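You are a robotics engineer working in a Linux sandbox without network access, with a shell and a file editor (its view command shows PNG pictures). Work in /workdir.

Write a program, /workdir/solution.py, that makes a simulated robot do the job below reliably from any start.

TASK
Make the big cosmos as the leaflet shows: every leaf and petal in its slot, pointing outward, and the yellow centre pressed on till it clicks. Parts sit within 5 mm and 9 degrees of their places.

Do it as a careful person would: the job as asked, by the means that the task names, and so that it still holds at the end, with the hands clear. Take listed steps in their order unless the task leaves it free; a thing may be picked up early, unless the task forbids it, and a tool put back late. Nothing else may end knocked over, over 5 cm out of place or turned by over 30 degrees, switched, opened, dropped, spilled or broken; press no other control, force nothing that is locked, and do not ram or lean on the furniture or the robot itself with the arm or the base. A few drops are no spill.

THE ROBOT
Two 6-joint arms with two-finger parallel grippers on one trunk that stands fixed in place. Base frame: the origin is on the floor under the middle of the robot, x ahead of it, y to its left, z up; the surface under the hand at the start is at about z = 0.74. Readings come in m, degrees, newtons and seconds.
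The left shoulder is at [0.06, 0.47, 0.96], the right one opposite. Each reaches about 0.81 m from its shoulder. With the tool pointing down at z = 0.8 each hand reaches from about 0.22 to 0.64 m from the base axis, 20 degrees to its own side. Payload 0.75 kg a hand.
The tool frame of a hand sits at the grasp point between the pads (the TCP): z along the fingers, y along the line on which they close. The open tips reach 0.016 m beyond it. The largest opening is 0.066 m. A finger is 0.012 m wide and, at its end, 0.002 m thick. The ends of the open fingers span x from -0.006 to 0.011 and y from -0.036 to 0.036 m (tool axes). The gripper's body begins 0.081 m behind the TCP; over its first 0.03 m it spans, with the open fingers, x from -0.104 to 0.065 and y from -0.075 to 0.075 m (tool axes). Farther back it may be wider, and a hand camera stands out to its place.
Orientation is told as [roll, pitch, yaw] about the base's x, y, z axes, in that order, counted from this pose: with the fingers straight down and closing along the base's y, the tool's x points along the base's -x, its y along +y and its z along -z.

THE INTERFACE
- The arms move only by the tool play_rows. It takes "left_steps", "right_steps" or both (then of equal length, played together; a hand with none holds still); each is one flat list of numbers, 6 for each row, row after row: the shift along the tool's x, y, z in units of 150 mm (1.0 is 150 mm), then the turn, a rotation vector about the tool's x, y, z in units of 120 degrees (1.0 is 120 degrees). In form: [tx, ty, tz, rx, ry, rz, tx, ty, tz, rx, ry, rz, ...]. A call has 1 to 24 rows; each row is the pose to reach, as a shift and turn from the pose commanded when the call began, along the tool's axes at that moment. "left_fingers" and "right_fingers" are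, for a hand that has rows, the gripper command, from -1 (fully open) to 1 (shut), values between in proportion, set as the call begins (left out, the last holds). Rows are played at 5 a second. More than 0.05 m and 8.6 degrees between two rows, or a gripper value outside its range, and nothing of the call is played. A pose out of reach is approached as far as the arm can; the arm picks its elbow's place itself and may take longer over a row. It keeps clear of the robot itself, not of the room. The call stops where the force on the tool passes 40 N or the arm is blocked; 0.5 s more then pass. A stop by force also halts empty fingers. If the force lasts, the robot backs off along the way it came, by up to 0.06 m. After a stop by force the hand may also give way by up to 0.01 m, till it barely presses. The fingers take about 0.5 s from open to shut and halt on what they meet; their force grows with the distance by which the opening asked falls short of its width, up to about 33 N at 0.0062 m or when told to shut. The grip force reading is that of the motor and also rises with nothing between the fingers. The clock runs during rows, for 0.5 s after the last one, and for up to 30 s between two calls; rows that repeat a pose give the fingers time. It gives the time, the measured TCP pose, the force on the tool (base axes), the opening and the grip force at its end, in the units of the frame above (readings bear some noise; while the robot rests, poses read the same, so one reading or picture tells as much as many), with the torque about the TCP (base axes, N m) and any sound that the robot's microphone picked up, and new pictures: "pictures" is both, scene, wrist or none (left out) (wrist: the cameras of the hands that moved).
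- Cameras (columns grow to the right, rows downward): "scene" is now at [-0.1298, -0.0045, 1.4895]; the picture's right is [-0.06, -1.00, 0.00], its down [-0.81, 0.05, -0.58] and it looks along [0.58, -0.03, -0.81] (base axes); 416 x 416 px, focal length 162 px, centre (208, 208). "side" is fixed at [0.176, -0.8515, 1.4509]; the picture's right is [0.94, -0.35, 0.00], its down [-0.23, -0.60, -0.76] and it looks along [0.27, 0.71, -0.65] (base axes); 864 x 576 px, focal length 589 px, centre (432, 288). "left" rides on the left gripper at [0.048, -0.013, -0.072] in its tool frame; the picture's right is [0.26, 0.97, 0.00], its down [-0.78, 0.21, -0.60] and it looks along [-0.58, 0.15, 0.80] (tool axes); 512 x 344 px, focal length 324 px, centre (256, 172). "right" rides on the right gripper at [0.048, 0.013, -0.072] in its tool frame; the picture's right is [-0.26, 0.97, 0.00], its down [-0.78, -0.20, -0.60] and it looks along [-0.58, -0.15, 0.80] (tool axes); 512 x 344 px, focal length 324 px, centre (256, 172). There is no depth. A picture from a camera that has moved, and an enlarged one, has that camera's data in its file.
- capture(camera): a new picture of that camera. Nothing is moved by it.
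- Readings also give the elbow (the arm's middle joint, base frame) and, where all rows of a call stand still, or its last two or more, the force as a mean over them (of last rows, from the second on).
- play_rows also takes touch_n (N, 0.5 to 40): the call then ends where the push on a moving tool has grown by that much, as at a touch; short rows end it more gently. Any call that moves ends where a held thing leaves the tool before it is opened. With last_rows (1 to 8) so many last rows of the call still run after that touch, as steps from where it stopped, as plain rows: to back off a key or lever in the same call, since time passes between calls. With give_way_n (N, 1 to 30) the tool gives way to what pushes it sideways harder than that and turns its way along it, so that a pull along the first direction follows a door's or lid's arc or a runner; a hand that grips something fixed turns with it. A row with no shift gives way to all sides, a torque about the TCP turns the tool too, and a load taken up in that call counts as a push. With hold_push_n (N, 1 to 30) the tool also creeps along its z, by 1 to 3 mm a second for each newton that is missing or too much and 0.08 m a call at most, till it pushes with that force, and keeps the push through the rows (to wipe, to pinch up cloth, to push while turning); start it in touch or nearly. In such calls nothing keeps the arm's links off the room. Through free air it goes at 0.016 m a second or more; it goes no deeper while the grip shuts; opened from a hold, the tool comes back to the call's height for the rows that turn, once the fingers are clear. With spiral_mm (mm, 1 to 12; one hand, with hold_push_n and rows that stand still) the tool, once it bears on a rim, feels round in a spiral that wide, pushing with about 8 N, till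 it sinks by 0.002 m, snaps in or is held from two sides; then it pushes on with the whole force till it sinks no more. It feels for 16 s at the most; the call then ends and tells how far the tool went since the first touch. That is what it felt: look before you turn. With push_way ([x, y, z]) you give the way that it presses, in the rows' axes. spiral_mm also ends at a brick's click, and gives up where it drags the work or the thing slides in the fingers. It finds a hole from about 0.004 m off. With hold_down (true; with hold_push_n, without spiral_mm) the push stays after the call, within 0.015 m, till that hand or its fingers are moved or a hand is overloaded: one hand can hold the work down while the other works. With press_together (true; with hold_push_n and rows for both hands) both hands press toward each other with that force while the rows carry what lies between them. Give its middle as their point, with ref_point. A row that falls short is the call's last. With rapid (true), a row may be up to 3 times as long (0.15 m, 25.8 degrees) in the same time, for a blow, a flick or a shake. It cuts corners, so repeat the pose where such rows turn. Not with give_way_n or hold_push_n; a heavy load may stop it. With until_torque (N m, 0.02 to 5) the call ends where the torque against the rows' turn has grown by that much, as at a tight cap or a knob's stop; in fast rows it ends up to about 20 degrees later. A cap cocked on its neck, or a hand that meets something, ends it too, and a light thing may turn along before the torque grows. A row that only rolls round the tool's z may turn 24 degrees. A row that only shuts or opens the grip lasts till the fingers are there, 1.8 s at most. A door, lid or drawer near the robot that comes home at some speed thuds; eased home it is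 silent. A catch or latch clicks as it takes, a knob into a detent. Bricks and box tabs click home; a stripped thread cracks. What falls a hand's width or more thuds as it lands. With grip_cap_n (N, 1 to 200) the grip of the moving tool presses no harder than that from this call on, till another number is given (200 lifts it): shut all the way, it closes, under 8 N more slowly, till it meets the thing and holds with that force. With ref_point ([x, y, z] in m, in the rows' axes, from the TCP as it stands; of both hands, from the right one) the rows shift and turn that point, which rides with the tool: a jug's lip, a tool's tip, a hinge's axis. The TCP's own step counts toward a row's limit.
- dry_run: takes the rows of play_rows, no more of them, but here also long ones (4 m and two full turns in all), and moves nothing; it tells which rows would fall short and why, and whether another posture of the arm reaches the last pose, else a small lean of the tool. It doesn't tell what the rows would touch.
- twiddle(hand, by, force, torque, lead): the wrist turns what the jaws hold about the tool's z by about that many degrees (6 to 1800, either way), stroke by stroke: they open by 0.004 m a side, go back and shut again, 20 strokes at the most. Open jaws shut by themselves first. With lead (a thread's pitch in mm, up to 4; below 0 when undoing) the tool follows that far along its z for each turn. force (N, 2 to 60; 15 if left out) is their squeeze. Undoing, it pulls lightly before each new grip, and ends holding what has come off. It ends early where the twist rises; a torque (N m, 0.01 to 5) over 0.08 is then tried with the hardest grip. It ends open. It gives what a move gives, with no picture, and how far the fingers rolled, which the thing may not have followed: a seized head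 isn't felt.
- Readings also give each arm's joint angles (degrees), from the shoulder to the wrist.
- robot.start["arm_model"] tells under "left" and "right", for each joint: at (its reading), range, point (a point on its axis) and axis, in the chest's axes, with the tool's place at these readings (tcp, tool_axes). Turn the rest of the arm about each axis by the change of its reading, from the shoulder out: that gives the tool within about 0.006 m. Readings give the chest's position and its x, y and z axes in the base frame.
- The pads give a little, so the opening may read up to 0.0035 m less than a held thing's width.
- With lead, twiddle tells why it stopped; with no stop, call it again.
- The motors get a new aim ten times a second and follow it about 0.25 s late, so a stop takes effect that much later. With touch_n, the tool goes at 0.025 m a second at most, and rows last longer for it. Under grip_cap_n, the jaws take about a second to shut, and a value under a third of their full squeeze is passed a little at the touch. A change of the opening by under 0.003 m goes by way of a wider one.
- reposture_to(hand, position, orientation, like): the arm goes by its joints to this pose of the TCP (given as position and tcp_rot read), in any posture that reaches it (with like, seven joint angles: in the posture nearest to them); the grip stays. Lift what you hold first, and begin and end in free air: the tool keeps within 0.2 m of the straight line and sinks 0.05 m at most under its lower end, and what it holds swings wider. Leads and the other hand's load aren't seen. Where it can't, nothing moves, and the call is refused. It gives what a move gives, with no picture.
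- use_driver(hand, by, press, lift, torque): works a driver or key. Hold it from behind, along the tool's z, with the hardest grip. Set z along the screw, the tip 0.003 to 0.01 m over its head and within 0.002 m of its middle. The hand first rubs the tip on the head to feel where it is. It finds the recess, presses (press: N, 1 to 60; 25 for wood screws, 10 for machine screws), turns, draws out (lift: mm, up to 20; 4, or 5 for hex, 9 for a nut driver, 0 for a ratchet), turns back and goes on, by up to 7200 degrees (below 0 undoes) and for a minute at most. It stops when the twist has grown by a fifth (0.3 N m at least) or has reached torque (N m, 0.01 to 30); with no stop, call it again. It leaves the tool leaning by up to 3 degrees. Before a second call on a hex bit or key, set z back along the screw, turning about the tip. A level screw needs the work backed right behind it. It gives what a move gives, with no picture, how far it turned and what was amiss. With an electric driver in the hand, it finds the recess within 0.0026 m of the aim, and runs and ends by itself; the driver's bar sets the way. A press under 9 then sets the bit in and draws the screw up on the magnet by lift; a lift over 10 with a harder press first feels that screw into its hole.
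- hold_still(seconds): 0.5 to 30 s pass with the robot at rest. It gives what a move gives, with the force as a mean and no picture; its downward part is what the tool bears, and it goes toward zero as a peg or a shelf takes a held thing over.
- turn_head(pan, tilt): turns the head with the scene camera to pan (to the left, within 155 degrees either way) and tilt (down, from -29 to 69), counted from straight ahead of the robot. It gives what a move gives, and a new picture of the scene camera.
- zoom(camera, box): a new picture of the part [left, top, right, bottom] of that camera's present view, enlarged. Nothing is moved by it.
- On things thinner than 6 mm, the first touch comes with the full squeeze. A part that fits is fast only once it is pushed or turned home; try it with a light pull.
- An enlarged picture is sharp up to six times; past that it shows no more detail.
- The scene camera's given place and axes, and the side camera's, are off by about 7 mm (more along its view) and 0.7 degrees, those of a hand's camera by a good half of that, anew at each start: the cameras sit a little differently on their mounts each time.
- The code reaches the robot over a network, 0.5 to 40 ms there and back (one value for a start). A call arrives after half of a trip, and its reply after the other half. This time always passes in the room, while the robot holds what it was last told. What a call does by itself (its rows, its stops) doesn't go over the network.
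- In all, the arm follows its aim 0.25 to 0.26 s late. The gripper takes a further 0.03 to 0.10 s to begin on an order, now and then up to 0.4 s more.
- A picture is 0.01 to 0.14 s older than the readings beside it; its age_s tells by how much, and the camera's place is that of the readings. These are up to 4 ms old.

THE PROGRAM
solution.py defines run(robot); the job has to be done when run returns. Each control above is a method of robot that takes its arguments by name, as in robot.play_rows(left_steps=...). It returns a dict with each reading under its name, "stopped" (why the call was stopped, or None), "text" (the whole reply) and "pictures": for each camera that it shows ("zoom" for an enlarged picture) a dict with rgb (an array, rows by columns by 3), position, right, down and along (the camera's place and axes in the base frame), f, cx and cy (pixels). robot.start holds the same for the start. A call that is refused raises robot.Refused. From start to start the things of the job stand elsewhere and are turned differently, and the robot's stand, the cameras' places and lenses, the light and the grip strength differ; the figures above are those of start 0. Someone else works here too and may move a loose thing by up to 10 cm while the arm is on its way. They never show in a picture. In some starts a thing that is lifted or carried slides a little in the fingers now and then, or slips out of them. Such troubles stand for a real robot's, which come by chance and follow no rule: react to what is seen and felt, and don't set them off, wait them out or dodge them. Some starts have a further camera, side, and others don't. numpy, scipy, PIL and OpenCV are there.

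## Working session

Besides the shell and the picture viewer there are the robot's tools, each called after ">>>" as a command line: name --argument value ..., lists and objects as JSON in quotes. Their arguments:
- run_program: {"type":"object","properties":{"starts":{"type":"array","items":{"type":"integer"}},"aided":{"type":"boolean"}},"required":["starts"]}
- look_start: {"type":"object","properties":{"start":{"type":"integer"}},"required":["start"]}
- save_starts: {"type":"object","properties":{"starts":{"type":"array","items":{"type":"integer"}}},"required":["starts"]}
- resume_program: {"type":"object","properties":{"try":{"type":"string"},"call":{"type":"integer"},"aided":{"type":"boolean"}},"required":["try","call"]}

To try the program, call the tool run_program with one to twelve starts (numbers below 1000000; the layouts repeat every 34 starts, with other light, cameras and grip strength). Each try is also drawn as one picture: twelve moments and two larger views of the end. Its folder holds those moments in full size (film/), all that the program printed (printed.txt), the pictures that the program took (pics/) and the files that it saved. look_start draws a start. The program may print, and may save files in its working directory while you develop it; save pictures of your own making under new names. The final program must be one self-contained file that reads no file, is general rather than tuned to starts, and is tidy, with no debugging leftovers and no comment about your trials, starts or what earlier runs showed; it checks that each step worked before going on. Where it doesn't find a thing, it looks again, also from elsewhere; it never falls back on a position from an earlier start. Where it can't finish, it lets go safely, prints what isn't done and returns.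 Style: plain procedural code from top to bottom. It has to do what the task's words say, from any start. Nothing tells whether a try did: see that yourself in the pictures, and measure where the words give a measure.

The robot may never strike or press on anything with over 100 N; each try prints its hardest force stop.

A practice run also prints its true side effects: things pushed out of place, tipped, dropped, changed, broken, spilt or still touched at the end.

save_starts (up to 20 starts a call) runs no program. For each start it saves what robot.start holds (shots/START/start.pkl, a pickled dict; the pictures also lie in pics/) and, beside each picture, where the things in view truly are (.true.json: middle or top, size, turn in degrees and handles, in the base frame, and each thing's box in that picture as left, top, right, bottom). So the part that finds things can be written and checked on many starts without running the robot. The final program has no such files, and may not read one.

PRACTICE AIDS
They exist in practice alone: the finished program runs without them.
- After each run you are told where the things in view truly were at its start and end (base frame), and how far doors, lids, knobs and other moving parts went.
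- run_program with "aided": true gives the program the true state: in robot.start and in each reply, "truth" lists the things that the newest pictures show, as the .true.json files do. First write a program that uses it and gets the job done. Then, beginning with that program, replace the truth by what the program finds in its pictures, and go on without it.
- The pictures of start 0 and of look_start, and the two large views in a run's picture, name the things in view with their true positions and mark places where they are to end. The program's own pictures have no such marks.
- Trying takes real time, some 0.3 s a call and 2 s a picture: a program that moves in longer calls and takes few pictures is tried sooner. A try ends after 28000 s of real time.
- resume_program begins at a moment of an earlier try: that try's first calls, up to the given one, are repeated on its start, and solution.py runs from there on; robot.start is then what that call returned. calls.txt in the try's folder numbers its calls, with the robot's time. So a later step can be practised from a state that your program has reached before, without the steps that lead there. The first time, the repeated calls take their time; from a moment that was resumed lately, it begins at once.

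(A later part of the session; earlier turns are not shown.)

```bash
cd /workdir && cat src/g_act.py src/h_run.py; cat mk.sh; cat dev/trace.py dev/lim.py
```

```text
# ---------------------------------------------------------------- looking with a hand's camera

OPEN = 0.066
GAIN = 0.5


def use(job, arm):
    """Get the other arm out of this one's way."""
    for other in job.arms:
        if other is not arm:
            park(other)


def height_near(job, point):
    """How high the hand must pass within its own length of the point."""
    return ground_of(job, job.stand).fine[(norm(CELLS - point[:2]) < 0.2) & (CELLS[..., 0] > BEAM_X)].max() + 0.03


def see_part(job, arm, part):
    """Find a part anew near where it is thought to be. Gives its pose as this arm reckons."""
    view = look(arm)
    view = hide(view, stand_pieces(nudged(job.stand, arm.offset), job.filled), 4)
    place = place_of(part) + arm.offset
    found = find_parts(view, part.kind, 2, job.tumbled, place, 0.04)
    found = [(T, score - 6 * norm(carry(T, MIDDLE[part.kind][None])[0, :2] - place[:2])) for T, score in found
             if score > 0.45]
    if not found:
        job.ghosts += [part] * (part.score < 0.6)
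        raise Trouble(f"the {part.kind} part is not where it was seen")
    return max(found, key=lambda t: t[1])[0]


def follow_part(arm, kind, T, mm, degrees):
    """The pose of a part that is near the pose T."""
    view, pivot = look(arm), shift(*MIDDLE[kind])
    near = polish(lambda poses: part_score(view, kind, poses @ inv(pivot)), T @ pivot, spread_of(mm, degrees / 2), 8, 250)
    T, met = max((fit_part([view], kind, start, spread_of(mm, degrees), (4, 3, 2, 1.2, 0.8, 0.6), T[2, 2] < 0.985)
                  for start in (T, near[0] @ inv(pivot))), key=lambda t: t[1])
    if met < 0.45:
        raise Trouble(f"the {kind} part was lost from sight")
    return T


def see_held(arm, view, loosely=False, with_tab=True):
    """Mend the pose of the held part from a view. Gives the share of its edges that were met."""
    def score(steps):
        return part_score(view, kind, pad @ steps @ inv(pad) @ T)

    def fit(start, freedom, reaches):
        found, met = fit_part([view], kind, start, freedom * play_room, reaches, with_tab)
        return found, met, met - 0.01 * norm(gap(T @ HEAD, found @ HEAD) / spread_of(1, 2))

    kind, T, pad = arm.kind, view.tool @ arm.held, view.tool @ shift(*PAD) @ shift(0, 0, -0.005)
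    play_room = spread_of(1, 2) if kind in ("leaf", "centre") else spread_of((1, 0.3, 1), (0.6, 2, 0.6))
    fits = [fit(T, 1, (2, 1.2, 0.8, 0.5, 0.4))]
    if loosely or fits[0][1] < 0.75:
        swung = turn("y", np.arange(-40, 41, 4) * DEG)
        near = [polish(score, start, 2.5 * play_room, 8, 250)[0] for start in (swung[10], swung[score(swung).argmax()])]
        fits += [fit(pad @ start @ inv(pad) @ T, 2.5, (4, 3, 2, 1.2, 0.8, 0.5, 0.4)) for start in (*near, *swung[8:13:2])]
    T, met, _ = max(fits, key=lambda t: t[2])
    arm.held = inv(view.tool) @ T
    return met


def see_stand(job, arm, views, loosely=False):
    """Mend the stand's pose as this arm reckons it. Any lean that it shows tells what the wrist's joints are off."""
    tool, fresh, stand = views[0].tool, arm.stand is None, stand_for(job, arm)
    if arm.kind:
        views = [hide(view, pieces_at(arm.kind, tool @ arm.held), int(view.f / 130)) for view in views]
    if loosely:
        stand, score = track_stand(views[0], stand, job.filled)
        stand, met = fit_stand(views, stand, job.filled, spread_of(5, 3), (3, 2, 1.2, 0.8, 0.5))
        if score < 0.5 or met < 0.6 or norm(gap(job.stand, stand) / spread_of(35, 12)) > 1:
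            raise Trouble("the stand is not where it was seen")
    else:
        stand, met = fit_stand(views, stand, job.filled, spread_of(2, 0.4), (3, 2, 1.2, 0.8, 0.5))
    q = joints_for(arm, told(arm))
    axes = np.array([gap(tool_for(arm, q), tool_for(arm, q + step))[3:] / 1e-4 for step in 1e-4 * np.eye(6)[3:]])
    error = gap(stand, job.stand)[3:] * [0, 0, fresh * (0.5 if arm.tuned else 1)] + np.cross(stand[:3, 2], UP)
    change = np.linalg.solve(axes @ axes.T + 0.02 * np.eye(3), axes @ error)
    arm.twist = np.clip(arm.twist + np.r_[0, 0, 0, change], -7 * DEG, 7 * DEG)
    arm.stand = reading(arm) @ inv(tool) @ stand
    if not arm.tuned:
        arm.tuned, arm.offset = True, gap(job.stand, arm.stand)[:3]
    return met


def stand_for(job, arm):
    return nudged(job.stand, arm.offset) if arm.stand is None else arm.stand


def visit_stand(job, arm, like):
    """Have a look at the stand with an empty hand."""
    travel(arm, nudged(viewing_pose(job, arm, job.stand[:3, 3], like, 0.18), arm.offset), opening=OPEN)
    see_stand(job, arm, [look(arm)], loosely=True)


# ---------------------------------------------------------------- taking and setting down

def close_in(arm, T):
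    """Bring the tool the last millimetres to T, as near as it gets."""
    glide(arm, drawn_back(T, 0.005), GAIN)
    for _ in range(3):
        if (missing := glide(arm, T, GAIN)) < 1.5 * MM:
            break
    if missing > 4 * MM:
        raise Trouble(f"something is in the {arm.name} hand's way")


def squared(kind, held):
    """How a part lies in the hand once the pads have centred it and turned it square."""
    if kind != "centre":
        across = held[:3, 1] * np.sign(held[1, 1])
        held = nudged(shift(*PAD), np.r_[0, 0, 0, np.cross(across, [0, 1, 0])]) @ shift(*-PAD) @ held
    return nudged(held, [0, -carry(held, MIDDLE[kind][None] * [0, 0, 0.5])[0, 1], 0])


def take(job, pick):
    """Look at a part and pick it up, unless it turns out to lie otherwise than the grip was chosen for."""
    arm, part, kind = pick.arm, pick.part, pick.part.kind
    use(job, arm)
    if not arm.tuned:
        visit_stand(job, arm, reading(arm))
    job.failed.append(pick)
    view_from = viewing_pose(job, arm, place_of(part), part.pose @ pick.pose, 0.2)
    travel(arm, nudged(view_from, arm.offset), opening=OPEN)
    T = see_part(job, arm, part)
    if kind == "centre":
        T = shift(*T[:3, 3]) @ shift(*-part.pose[:3, 3]) @ part.pose
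    if norm(gap(part.pose, T)[3:]) > 14 * DEG and part.score < 1.1:
        seen = Record(kind=kind, pose=T)
        part.pose, part.score = nudged(T, place_of(part) - place_of(seen)), 1.1
        job.failed.pop()
        return
    travel(arm, drawn_back(T @ pick.pose, 0.035), height_near(job, place_of(part)))
    T = follow_part(arm, kind, T, 6, 3)
    glide(arm, drawn_back(T @ pick.pose, 0.016), GAIN, opening=max(pick.opening, 0.04))
    T = follow_part(arm, kind, T, 3, 2)
    arm.offset += 0.5 * (np.clip(place_of(Record(kind=kind, pose=T)) - place_of(part), -0.025, 0.025) - arm.offset)
    glide(arm, drawn_back(T @ pick.pose, 0.01), GAIN, opening=pick.opening)
    close_in(arm, T @ pick.pose)
    held = squared(kind, inv(reading(arm)) @ T)
    if grip(arm, 0) < 0.004:
        raise Trouble(f"the fingers missed the {kind} part")
    arm.kind, arm.held = kind, held
    job.parts = [other for other in job.parts if other is not part]
    glide(arm, raised(reading(arm), 0.045), stride=0.012)
    if see_held(arm, look(arm), loosely=True) < 0.4 or opening_of(arm) < 0.004:
        raise Trouble(f"the {kind} part is not in the hand as it should be")
    job.failed.pop()


def let_go(arm, opening, distance):
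    kind, arm.kind = arm.kind, None
    grip(arm, opening)
    glide(arm, drawn_back(reading(arm), distance), stride=0.02)
    return kind


def set_down(job, arm):
    """Lay the held part on a free spot."""
    release, spot = choose_spot(job, arm, route_for(job, arm.kind))
    T = nudged(release, arm.offset) @ inv(arm.held)
    travel(arm, raised(T, 0.025))
    glide(arm, raised(T, 0.008), GAIN)
    glide(arm, T, stride=0.005)
    tipped = norm(gap(release, spot)[3:]) > 25 * DEG and arm.kind != "centre"
    kind = let_go(arm, OPEN if tipped else min(opening_of(arm) + 0.02, OPEN), 0.045)
    job.parts.append(Record(kind=kind, pose=spot, score=0.9))
    job.stale |= tipped


def slide_stand(job):
    """Take the stand by its boss, ease its weight and slide it to the goal."""
    goal, job.goal, job.stale = job.goal, None, True
    choice = stand_grips(job, goal)
    if choice is None:
        raise Trouble("the stand can't be slid there")
    arm, G = choice
    use(job, arm)
    visit_stand(job, arm, job.stand @ G)
    travel(arm, drawn_back(arm.stand @ G, 0.04), TABLE + STAND_H + 0.05, opening=0.028)
    see_stand(job, arm, [look(arm)], loosely=True)
    glide(arm, drawn_back(arm.stand @ G, 0.018), GAIN)
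    close_in(arm, arm.stand @ G)
    if abs(grip(arm, 0) - 2 * BOSS_R) > 0.003:
        raise Trouble("the fingers missed the stand's boss")
    path = nudged(slide_path(job.stand, goal, 24), gap(job.stand, arm.stand)) @ G
    for other in job.arms:
        other.stand = None
    glide(arm, raised(path[0], 0.013), stride=0.005)
    drive(arm, joints_for(arm, np.array([within_reach(arm, raised(T, 0.013)) for T in path])))
    glide(arm, path[-1], stride=0.004)
    relax(arm)
    job.stand, job.placed_for = goal, phase_of(job)
    let_go(arm, 0.028, 0.04)


# ---------------------------------------------------------------- putting a part into its slot

FIRST_LOOK = {"leaf": (LEAF_LOOK, 0, 0.125), "large": (-0.055, 0, 0.05), "small": (-0.035, 0, 0.05), "centre": (0, 0, 0.06)}
NUDGES = np.array([(0, 0), (0, 0), (1.5, 0), (-1.5, 0), (0, 1.5), (0, -1.5)]) * MM


def holding(arm, slot, x, y, z):
    """The tool pose that holds the part square to the slot, at that place from its mouth."""
    return arm.stand @ slot @ shift(x, y, z) @ inv(arm.held)


def tab_at(arm, slot):
    return (inv(arm.stand @ slot) @ reading(arm) @ arm.held)[:3, 3]


def see_both(job, arm, loosely=False, zoom_on=None):
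    """Look at the held part and the stand; closely too, if a point is given."""
    views = [look(arm)] + ([] if zoom_on is None else [look(arm, zoom_on, 0.03)])
    if see_held(arm, views[-1 if arm.kind != "leaf" else 0]) < 0.4 or opening_of(arm) < 0.004:
        raise Trouble(f"the {arm.kind} part has left the hand")
    see_stand(job, arm, views, loosely)


def see_from_both_sides(job, arm, slot, height):
    """Find a slot that the held part hides from above. Errors of the two looks cancel."""
    across, stands = (inv(slot) @ inv(arm.stand) @ holding(arm, slot, 0, 0, 0))[:2, 1], []
    for side in (1, -1):
        glide(arm, holding(arm, slot, *(0.036 * side * across + [0.012 * (arm.kind == "leaf"), 0]), height), GAIN)
        see_both(job, arm)
        stands.append(arm.stand)
    arm.stand = nudged(stands[0], gap(*stands) / 2)


def push_in(arm, slot, nudge):
    """Lower the tab into the slot till it bears on something. Tells whether it went home."""
    held = arm.held
    sink_onto(arm, held[:3, 3], (arm.stand @ slot @ shift(*nudge))[:3, 3], 0.005)
    for depth, least in ((None, -0.009), (0.008, 0.002), (0.013, 0.006), (DEPTH + 0.006, DEPTH - 0.004)):
        if depth:
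            glide(arm, holding(arm, slot, *nudge, -depth), stride=0.003)
        if arm.kind == "leaf" and depth != 0.013 or depth == DEPTH + 0.006:
            see_held(arm, look(arm), with_tab=False)
        swung = norm(gap(held, arm.held)[3:])
        if -tab_at(arm, slot)[2] < least or swung > (14 if depth else 4) * DEG:
            return False
    return True


def insert(job, arm, index, spin):
    """Put the held part into its slot, let go, and see that it sits."""
    kind, slot = arm.kind, SLOTS[arm.kind][index] @ spin
    job.misses[kind][index] += 1
    travel(arm, stand_for(job, arm) @ slot @ shift(*FIRST_LOOK[kind]) @ inv(arm.held))
    see_both(job, arm, loosely=True)
    if not fit_to_insert(kind, inv(arm.held)):
        return
    if kind == "centre":
        return press_on(job, arm, slot)
    if kind != "leaf":
        glide(arm, holding(arm, slot, 0, 0, 0.042), GAIN)
    for nudge in NUDGES:
        if kind == "leaf":
            glide(arm, holding(arm, slot, LEAF_LOOK, 0, 0.012), GAIN)
            see_both(job, arm, zoom_on=(arm.stand @ slot)[:3, 3])
        glide(arm, holding(arm, slot, 0, 0, 0.018), GAIN)
        glide(arm, holding(arm, slot, 0, 0, 0.009), GAIN)
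        see_both(job, arm, zoom_on=None if kind == "leaf" else (arm.stand @ slot)[:3, 3] + [0, 0, 0.012])
        for _ in range(3):
            if norm(tab_at(arm, slot) - [0, 0, 0.009]) > 0.005:
                glide(arm, holding(arm, slot, 0, 0, 0.009), GAIN)
        if push_in(arm, slot, nudge):
            break
        glide(arm, raised(reading(arm), 0.014 - tab_at(arm, slot)[2]), stride=0.008)
        if not fit_to_insert(kind, inv(arm.held)):
            return
    else:
        glide(arm, holding(arm, slot, 0, 0, 0.04))
        return set_down(job, arm)
    relax(arm)
    let_go(arm, opening_of(arm) + 0.009, 0.04)
    job.filled[kind][index] = True
    error = seat_error(job, arm, kind, index)
    if norm(error[:3]) > 0.0045 or norm(error[3:]) > 8.5 * DEG:
        raise Trouble(f"the {kind} part does not sit well")


def seat_error(job, arm, kind, index):
    """How far a part that was let go is from its place."""
    grip(arm, OPEN)
    view = look(arm)
    see_stand(job, arm, [view])
    seat = inv(reading(arm)) @ arm.stand @ SEATS[kind][index]
    T, met = fit_part([view], kind, view.tool @ seat, spread_of(3, 5), (4, 3, 2, 1.2, 0.8, 0.6), False)
    return gap(np.eye(4), inv(view.tool @ seat) @ T) + (met < 0.35)


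def press_on(job, arm, slot):
    """Set the centre on its peg and press till it clicks."""
    glide(arm, holding(arm, slot, 0, 0, 0.03), GAIN)
    see_from_both_sides(job, arm, slot, 0.02)
    for height in (0.016, 0.008, 0.003):
        glide(arm, holding(arm, slot, 0, 0, height), GAIN)
    down = reading(arm)[:3, :3].T @ -UP
    arm.reply = arm.robot.play_rows(**{arm.name + "_steps": [0.0] * 60}, hold_push_n=25, spiral_mm=5,
                                    push_way=down.tolist())
    say(arm.reply["text"][-700:], tab_at(arm, slot) / MM)
    find_aim(arm)
    let_go(arm, opening_of(arm) + 0.01, 0.04)
    job.filled["centre"][0] = True


# ---------------------------------------------------------------- the job

def survey(job):
    for arm in job.arms:
        park(arm)
    before = job.stand
    take_stock(job, scene_view(job))
    job.stale = False
    if before is None or norm(gap(before, job.stand) * [1, 1, 1, 0.1, 0.1, 0.1]) > 0.025:
        job.placed_for = job.goal = None
        for arm in job.arms:
            arm.stand = None


def recover(job):
    """After any trouble: drop what is not truly held, get the hands up, and look at everything anew."""
    job.stale = True
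    for arm in job.arms:
        if arm.kind and opening_of(arm) < 0.004:
            arm.kind, job.tumbled = None, True
        if not arm.parked:
            if not arm.kind:
                grip(arm, min(opening_of(arm) + 0.015, OPEN))
            glide(arm, drawn_back(reading(arm), 0.03))


def step(job):
    arm = next((arm for arm in job.arms if arm.kind), None)
    if arm:
        seat = choose_seat(job, arm) if arm.kind == phase_of(job) and job.goal is None else None
        return insert(job, arm, *seat) if seat else set_down(job, arm)
    pick = next_pick(job)
    return take(job, pick) if pick else slide_stand(job)


def run(robot):
    job = Record(robot=robot, arms=[make_arm(robot, name) for name in ("left", "right")], boxes=None, cells=None,
                 stand=None, goal=None, placed_for=None, parts=[], ghosts=[], failed=[], stale=True, tumbled=False,
                 filled={kind: np.zeros(len(slots), bool) for kind, slots in SLOTS.items()},
                 misses={kind: np.zeros(len(slots)) for kind, slots in SLOTS.items()})
    troubles = 0
    for _ in range(160):
        try:
            if job.stale:
                survey(job)
            if phase_of(job) is None or troubles > 8:
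                break
            step(job)
        except Trouble as trouble:
            print(trouble)
            troubles += 1
            if troubles > 8:
                break
            recover(job)
    for arm in job.arms:
        park(arm)
#!/bin/bash
# usage: mk.sh experiment.py : builds solution.py from src + debug helpers + experiment
cd /workdir; cat src/*.py dev/dbg.py "$@" > solution.py; python -m py_compile solution.py


# ---- development tracing (not part of the final program)
import traceback
_T0 = time.time(); _OUT = open("dev.txt", "w"); _JOB = []; _LAST = []
def say(*a, end="\n"): print(*a, file=_OUT, end=end, flush=True)
def _simt(): return max(a.reply["time_s"] for a in _JOB[0].arms) if _JOB else 0
def snap(tag, view, sets):
    LOG.append(dict(tag=tag, jpg=cv2.imencode(".jpg", np.clip(view.rgb[..., ::-1], 0, 255).astype("u1"), [1, 88])[1],
                    px=[project(view, P).astype("f2") for P in sets], T=view.T, f=view.f, centre=view.centre, tool=view.tool,
                    raw=getattr(view, "name", None), clear=np.packbits(view.clear > .5)))
    LOG[-1]["clear"] = None
    return f"#{len(LOG) - 1}"
def _wrap(name, after=None, before=None):
    f = globals()[name]
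    def g(*a, **k):
        c = before(*a, **k) if before else None
        r = f(*a, **k)
        if after: after(r, c, *a, **k)
        return r
    globals()[name] = g
_MET = {}
_wrap("look", lambda r, c, *a: _LAST.append(r) or _LAST.__delitem__(slice(0, -2)))
_wrap("fit_part", lambda r, c, *a, **k: _MET.update(part=r[1], P=r[0], kind=a[1]))
_wrap("fit_stand", lambda r, c, *a, **k: _MET.update(stand=r[1], S=r[0]))
_wrap("track_stand", lambda r, c, *a, **k: _MET.update(track=r[1]))
_wrap("find_parts", lambda r, c, *a, **k: _MET.update(found=[round(s, 2) for _, s in r]))
def _head(text):
    say(f"\n[{time.time() - _T0:.0f}s/{_simt():.0f}] {text}", end=" ")
def _stock(r, c, job, view):
    _JOB[:] = [job]
    _head("SURVEY " + snap("survey", view, [carry(job.stand, stand_edges(job.filled, (inv(job.stand) @ view.T)[:3, 3])[0])] + [outline(view, p.kind, p.pose) for p in job.parts]))
    say("stand", (job.stand[:2, 3] / MM).round(), round(heading(job.stand) / DEG), " ".join(f"{p.kind[:2]}{p.score:.2f}" for p in job.parts), end="")
    LOG[-1]["job"] = pickle.dumps({k: v for k, v in vars(job).items() if k not in ("robot", "arms", "failed", "fixed")})
_wrap("take_stock", _stock)
def _g(G): return f"{np.degrees(np.arctan2(-G[0, 2], -G[2, 2])):.0f}{'f' if G[1, 1] < 0 else ''}{(G @ shift(*PAD))[:3, 3] / MM}"
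_wrap("take", before=lambda job, p: _head(f"TAKE {p.arm.name} {p.part.kind} {(p.part.pose[:2, 3] / MM).round()} tilt{np.degrees(np.arccos(p.part.pose[2, 2])):.0f} grip {_g(GRIPS[p.part.kind].poses[p.grip])} askew{norm(gap(p.pose, GRIPS[p.part.kind].poses[p.grip])[3:]) / DEG:.0f} cost{p.cost:.2f} w{norm(wrist_of(p.arm, p.part.pose @ p.pose)):.3f}"))
_wrap("see_part", lambda r, c, job, arm, part: say("see", snap("see", _LAST[-1], [outline(_LAST[-1], part.kind, r)]), _MET["found"], show(gap(nudged(part.pose, arm.offset) @ HEAD, r @ HEAD)).round(), end=" "))
_wrap("follow_part", lambda r, c, arm, kind, T, *a: say("fol", snap("follow", _LAST[-1], [outline(_LAST[-1], kind, r)]), round(_MET["part"], 2), show(gap(T @ HEAD, r @ HEAD)).round(), end=" "))
_wrap("close_in", lambda r, c, arm, T: say("at", show(gap(reading(arm), T))[:3], end=" "))
_wrap("grip", lambda r, c, arm, o: o == 0 and say(f"shut{r / MM:.1f}", end=" "))
_wrap("see_held", lambda r, c, arm, view, loosely=False, with_tab=True: say("held", snap("held", view, [outline(view, arm.kind, view.tool @ arm.held)]), round(r, 2), _g(inv(arm.held)) if loosely else "", "d", show(gap(c, arm.held))[[0, 1, 2, 4]], LOG[-1].update(prior=c, held=arm.held, kind=arm.kind, opening=opening_of(arm), tint=arm.tint) or "", end=" "), lambda arm, *a, **k: arm.held)
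def _stand(r, c, job, arm, views, loosely=False):
    for v in views: n = snap("stand", v, [carry(_MET["S"], stand_edges(job.filled, (inv(_MET["S"]) @ v.T)[:3, 3])[0])] + ([outline(v, arm.kind, v.tool @ arm.held)] if arm.kind else []))
    say("stand", n, round(r, 2), f"tr{_MET['track']:.2f}" if loosely else "", show(gap(c, arm.stand))[[0, 1, 2, 5]], f"tw{arm.twist[3:] / DEG}" if loosely else "", end=" ")
_wrap("see_stand", _stand, lambda job, arm, *a, **k: stand_for(job, arm))
_wrap("set_down", lambda r, c, job, arm: say((job.parts[-1].pose[:3, 3] / MM).round(), round(heading(job.parts[-1].pose) / DEG), end=""), lambda job, arm: _head("SET DOWN"))
_wrap("slide_stand", before=lambda job: _head(f"SLIDE to {(job.goal[:2, 3] / MM).round()} {heading(job.goal) / DEG:.0f}"))
_wrap("insert", before=lambda job, arm, i, spin: _head(f"INSERT {arm.kind} {i} w{norm(wrist_of(arm, job.stand @ SEATS[arm.kind][i] @ spin @ inv(arm.held))):.3f}"))
def _push(arm, slot, n): _MET["slot"] = slot; say("\n    PUSH from", tab_at(arm, slot) / MM, _truth(arm, slot), end=" ")
def _truth(arm, slot):
    if "truth" not in arm.reply: return ""
    tr = arm.robot.capture(camera="scene")["truth"]; S = [true_pose(t) for t in tr if t["name"] == "flower stand"]
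    P = [inv(S[0] @ slot) @ true_pose(t) for t in tr if S and KIND.get(t["name"]) == arm.kind]
    return "T" + str(show(gap(np.eye(4), min(P, key=lambda T: norm(T[:3, 3]))))) if P else ""
_wrap("push_in", lambda r, c, arm, slot, n: say("=>", r, tab_at(arm, slot) / MM, _truth(arm, slot), end=" "), _push)
_wrap("sink_onto", lambda r, c, arm, *a: say("sunk", tab_at(arm, _MET["slot"]) / MM, f"{(arm.reply['time_s'] - c) / .7 - 1.3:.0f}x", end=" "), lambda arm, *a: arm.reply["time_s"])
_wrap("seat_error", lambda r, c, job, arm, kind, i: say("SEAT", snap("seat", _LAST[-1], [outline(_LAST[-1], kind, _MET["P"])]), round(_MET["part"], 2), show(r), end=""))
def _played(r, c, arm, aims, *a, **k):
    t = [l for l in arm.reply["text"].split("\n") if not l.startswith(("time_s", "left_", "right_", "chest", "head")) and "allow a turn" not in l]
    qa, qr = joints_for(arm, aims[-1]), joints_for(arm, told(arm))
    if t or abs(qa - qr - SAG).max() > 3 * DEG: say("\n      [[", t, "aim", qa / DEG, "lag", (qa - qr) / DEG, "sag", arm.sag / DEG, "]]", end=" ")
_wrap("play", _played)
def _trouble(self, *a):
    Exception.__init__(self, *a)
    say("\n  !!", *a, _MET.get("found"), {k: round(v, 2) for k, v in _MET.items() if k in ("part", "stand", "track")}, snap("trouble", _LAST[-1], []) if _LAST else "", end="")
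Trouble.__init__ = _trouble
_run = run
_step = step
LIMIT = dict(steps=999, secs=1700)
def step(job):
    LIMIT["steps"] -= 1
    if LIMIT["steps"] < 0 or time.time() - _T0 > LIMIT["secs"] or phase_of(job) == LIMIT.get("phase"): raise SystemError("limit")
    _step(job)
def run(robot):
    try: _run(robot)
    except SystemError: pass
    except BaseException: say(traceback.format_exc()); raise
    finally: _head("END"); save()
LIMIT.update(secs=1200)
```

```bash
cd /workdir && cat dev/t_follow.py dev/off.py dev/dbg.py; cat dev/e13.py | head -120; cat tools/ed.py; cat tools/brief.py
```

```text
exec(open('/workdir/dev/off.py').read())
import re,os
cache='/workdir/tmp/follow_cases.pkl'
if not os.path.exists(cache):
    C=[]
    for s in (0,1,2,3,5,6):
        L=log_of(f'022_start{s}')
        for line in re.split(r'\n(?=\[\d+s/)',open(f'/workdir/runs/022_start{s}/dev.txt').read()):
            m=re.search(r'TAKE \w+ (\w+) .*see #(\d+)',line)
            if not m or ('fol' not in line and 'lost' not in line): continue
            kind,i=m[1],int(m[2]); v=rebuilt(L,i)
            C.append((s,i,kind,pose_from(L[i],kind)))
    pickle.dump(C,open(cache,'wb'))
C=load(cache)
def old(view,earlier,kind,T,mm=6,degrees=3):
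    pivot=shift(*MIDDLE[kind])
    near = polish(lambda poses: part_score(view, kind, poses @ inv(pivot)), T @ pivot, spread_of(mm, degrees / 2), 8, 250)
    return max((fit_part([view], kind, start, spread_of(mm, degrees), (4, 3, 2, 1.2, 0.8, 0.6), T[2, 2] < 0.985) for start in (T, near[0] @ inv(pivot))), key=lambda t: t[1])
def new(view,earlier,kind,T,mm=6,degrees=3):
    pivot=shift(*MIDDLE[kind])
    def score(poses): return part_score(view,kind,poses@inv(pivot))+.5*part_score(earlier,kind,poses@inv(pivot))
    starts=[T]+[polish(score,T@pivot,spread_of(mm,k*degrees),10,250)[0]@inv(pivot) for k in (.5,2,3)]
    fits=[fit_part([view], kind, start, spread_of(mm, degrees), (4, 3, 2, 1.2, 0.8, 0.6), T[2, 2] < 0.985) for start in starts]
    return max(fits,key=lambda t:t[1]+score(t[0][None]@pivot)[0]*.5)
ims=[];S=None;tt=0
for s,i,kind,T in C:
    if S!=s: S=s;L=log_of(f'022_start{s}')
    e,v=rebuilt(L,i),rebuilt(L,i+1)
    a=old(v,e,kind,T); t=time.time(); b=new(v,e,kind,T); tt+=time.time()-t
    d=show(gap(a[0]@HEAD,b[0]@HEAD))
    if abs(d).max()>2.5 or b[1]<.8:
        print(s,i,kind,round(a[1],2),round(b[1],2),d,'from see',show(gap(T@HEAD,b[0]@HEAD)))
        ims.append(paint(v,[outline(v,kind,a[0]),outline(v,kind,b[0])],1))
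print(len(C),tt/len(C)); mont(ims[:15],'/workdir/tmp/a.png',5,384)
import glob,sys,json
sys.path.insert(0,'/workdir/tools')
from mont import mont
for f in sorted(glob.glob('/workdir/src/*.py'))+['/workdir/dev/dbg.py']: exec(compile(open(f).read(),f,'exec'))
def load(path): return pickle.load(open(path,'rb'))
MOS=(0,1,2,5,6,7,9,11,13,15,16,18)
def mosaic(s):
    p=load(f'/workdir/runs/013_start{s}/log.pkl')[0]['picture']
    class R:
        k=0
        def zoom(self,**kw): self.k+=1; return {'pictures':{'zoom':{**p,'rgb':p['rgb'][:,416*self.k-416:416*self.k]}}}
    return scene_view(Record(robot=R(),boxes=[0]*4))
def truth(s):
    t=json.load(open(f'/workdir/shots/{s}/pics/000_scene.true.json')); return t['things'] if isinstance(t,dict) else t
def fake_job():
    arms=[Record(name=n,side=s,shoulder=np.array([.06,.47*s,.96]),kind=None,offset=np.zeros(3)) for n,s in (('left',1),('right',-1))]
    return Record(arms=arms,filled={k:np.zeros(len(v),bool) for k,v in SLOTS.items()},stand=None,parts=[],ghosts=[],cells=None,tumbled=False,goal=None)
def map_image(job,k=2):
    H=piled(job.fixed,[carry(job.stand,BASE)]+stand_pieces(job.stand,job.filled)+[q for p in job.parts for q in pieces_at(p.kind,p.pose)])
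    im=cv2.applyColorMap(np.clip(((H-TABLE)/.16)**.6*255,0,255).astype('u1'),cv2.COLORMAP_TURBO); im[job.cells==VOID]=0
    return cv2.resize(im[::-1,::-1],None,fx=k,fy=k,interpolation=cv2.INTER_NEAREST)[25*k:-25*k,50*k:-50*k].copy()
def log_of(run): return pickle.load(open(glob.glob(f'/workdir/runs/{run}*/log.pkl')[0],'rb'))
def rebuilt(L,i,opening=None):
    e=L[i]; rgb=cv2.imdecode(e['jpg'],1)[...,::-1]
    tint=e.get('tint')
    if tint is None:
        mount=inv(e['tool'])@e['T']; same=[h['tint'] for h in L if 'tint' in h and h['tool'] is not None and norm((inv(h['tool'])@h['T']-mount)[:3,3])<1e-4]
        tint=same[0] if same else tint_of(rgb)
    T=e['T']; v=make_view(dict(rgb=rgb,right=T[:3,0],down=T[:3,1],along=T[:3,2],position=T[:3,3],f=e['f'],cx=e['centre'][0],cy=e['centre'][1]),tint)
    v.rgb=rgb.astype('f4'); v.tool=e['tool']
    if v.tool is None: return v
    o=opening or e.get('opening',.066)
    return hide(v,[carry(v.tool,(FINGER+[0,o/2,0])*[1,s,1]) for s in (1,-1)],int(v.f/130))
def pose_from(e,kind,k=0):
    rim=RIMS[kind]; P=segments([(a,b,3) for half in (rim,rim*[1,-1,1]) for a,b in zip(half,half[1:])])[0]
    u=e['px'][k].astype('f8')[-len(P):]; K=np.array([[e['f'],0,e['centre'][0]],[0,e['f'],e['centre'][1]],[0,0,1.]])
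    ok,r,t=cv2.solvePnP(P,u,K,None,flags=cv2.SOLVEPNP_SQPNP); r,t=cv2.solvePnPRefineLM(P,u,K,None,r,t)
    T=np.eye(4); T[:3,:3]=cv2.Rodrigues(r)[0]; T[:3,3]=t[:,0]; return e['T']@T
def job_at(run,i):
    job=Record(**pickle.loads(log_of(run)[i]['job'])); job.arms=fake_job().arms; job.failed=[]; job.fixed=heights_of(job.cells); return job


import pickle, time
np.set_printoptions(precision=1, suppress=True, linewidth=170)
LOG = []
KIND = {"large petal": "large", "small petal": "small", "crepe leaf": "leaf"}
def show(step): return np.r_[step[:3] / MM, step[3:] / DEG].round(1)
def true_pose(t):
    if t["name"] == "flower stand": return shift(t["centre"][0], t["centre"][1], TABLE + STAND_H) @ turn("z", t["yaw"] * DEG)
    return shift(*t["centre"]) @ turn("z", t["yaw"] * DEG) @ turn("y", t["tilt"] * DEG) @ shift(-(t["size"][0] / 2 - HALF_X), 0, -t["size"][2] / 2)
def save(name="log.pkl"): pickle.dump(LOG, open(name, "wb"))
def paint(view, sets, k=1.5):
    im = cv2.resize(np.clip(view.rgb[..., ::-1], 0, 255).astype("u1"), None, fx=k, fy=k, interpolation=cv2.INTER_CUBIC)
    for P, c in zip(sets, [(255, 0, 0), (0, 255, 255), (0, 0, 255), (0, 255, 0), (255, 255, 0)] * 19):
        for u in np.clip(project(view, P) * k, -9999, 9999): cv2.circle(im, (int(u[0]), int(u[1])), 1, c, -1)
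    return im
def outline(view, kind, T): return carry(T, part_edges(kind, (inv(T) @ view.T)[:3, 3])[0])
def phase_of(job): return None if job.filled["centre"].all() else "centre"
def _txt(arm): return [l for l in arm.reply["text"].split("\n") if l.startswith(("heard", arm.name + "_force"))]
def _views(job, arm, tag):
    for yaw, lean in ((0, 10), (0, -20), (0, -40), (60, -40), (-60, -40), (120, -30), (180, 0), (180, -30)):
        base = np.arctan2(*(arm.stand[:2, 3] - arm.shoulder[:2])[::-1])
        R = turn("z", base + yaw * DEG) @ turn("y", lean * DEG) @ DOWN
        T = R.copy(); T[:3, 3] = arm.stand[:3, 3] + [0, 0, 0.03] - 0.13 * (R @ turn("y", -33 * DEG))[:3, 2] - R[:3, :3] @ arm.mount[:3, 3]
        if not np.isfinite(strain(arm, ground_of(job, job.stand), T[None], 0.066)[0]): continue
        travel(arm, T, opening=OPEN)
        views = [look(arm), look(arm, arm.stand[:3, 3] + [0, 0, 0.02], 0.035)]
        see_stand(job, arm, views[:1], loosely=True); see_stand(job, arm, views)
        v = views[1]; snap(tag, v, []); LOG[-1].update(cam=inv(_MET["S"]) @ v.T, rgb=v.rgb.astype("u1"), clear=v.clear > .5)
_take = take
def take(job, pick):
    if pick.part.kind == "centre" and not _MET.get("peg"):
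        _MET["peg"] = 1; use(job, pick.arm); visit_stand(job, pick.arm, reading(pick.arm)); _views(job, pick.arm, "peg")
    _take(job, pick)
def press_on(job, arm, slot):
    glide(arm, holding(arm, slot, 0, 0, 0.03), GAIN)
    see_from_both_sides(job, arm, slot, 0.02)
    for height in (0.016, 0.008):
        glide(arm, holding(arm, slot, 0, 0, height), GAIN)
    _MET["slot"] = slot
    sink_onto(arm, arm.held[:3, 3], (arm.stand @ slot @ shift(0, 0, -0.002))[:3, 3], 0.005)
    for depth in (0.008, 0.012):
        glide(arm, holding(arm, slot, 0, 0, -depth), stride=0.003)
        say("\n", depth, tab_at(arm, slot) / MM, _txt(arm))
    relax(arm)
    let_go(arm, opening_of(arm) + 0.012, 0.04)
    job.filled["centre"][0] = True
    _views(job, arm, "dome")
def sub(path, old, new, cnt=1):
    path='/workdir/'+path; s=open(path).read(); assert s.count(old)>=1,(path,old)
    assert cnt!=1 or s.count(old)==1,('many',path,old)
    open(path,'w').write(s.replace(old,new))
def redef(path, name, new):
    """replace top-level function name by new text"""
    import re
    path='/workdir/'+path; s=open(path).read(); a=s.index('\ndef '+name+'(')+1
    m=re.search(r'\n\n\n|\Z',s[a:]); b=a+m.start()
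    tail=s[b:] if s[b:].strip() else '\n'
    open(path,'w').write((s[:a]+new.strip('\n')+tail) if new.strip() else s[:a].rstrip('\n')+tail)
import sys,glob,re
# brief.py run : one short line per try, plus troubles
for d in sorted(glob.glob(f'/workdir/runs/{sys.argv[1]}*')):
    try: t=open(d+'/dev.txt').read()
    except: print(d,'no log'); continue
    steps=re.split(r'\n(?=\[\d+s/)',t); o=[]
    for s in steps:
        m=re.match(r'\[(\d+)s/(\d+)\] (\w+) ?(\S*) ?(\S*)',s)
        if not m: continue
        k=m[3]; last=m
        c={'SURVEY':'V','SET':'d','SLIDE':'S','END':'.'}.get(k) or (m[4][0]+m[5][:2] if k=='TAKE' else 'I'+'x'*s.count('=> False') if k=='INSERT' else k)
        if k=='TAKE' and 'shut' not in s: c+='?'
        o.append(c+''.join('\n   !'+x[:70]+' '+y+'\n  ' for x,y in re.findall(r'!! ([^\[{]*).*?(#\d+)',s))+('~' if '[[ ["' in s or "[[ ['" in s else ''))
    print(d.split('/')[-1],f'{last[1]}s/{last[2]}',' '.join(o))
    if 'Traceback' in t: print(t[t.index('Traceback'):][-900:])
```

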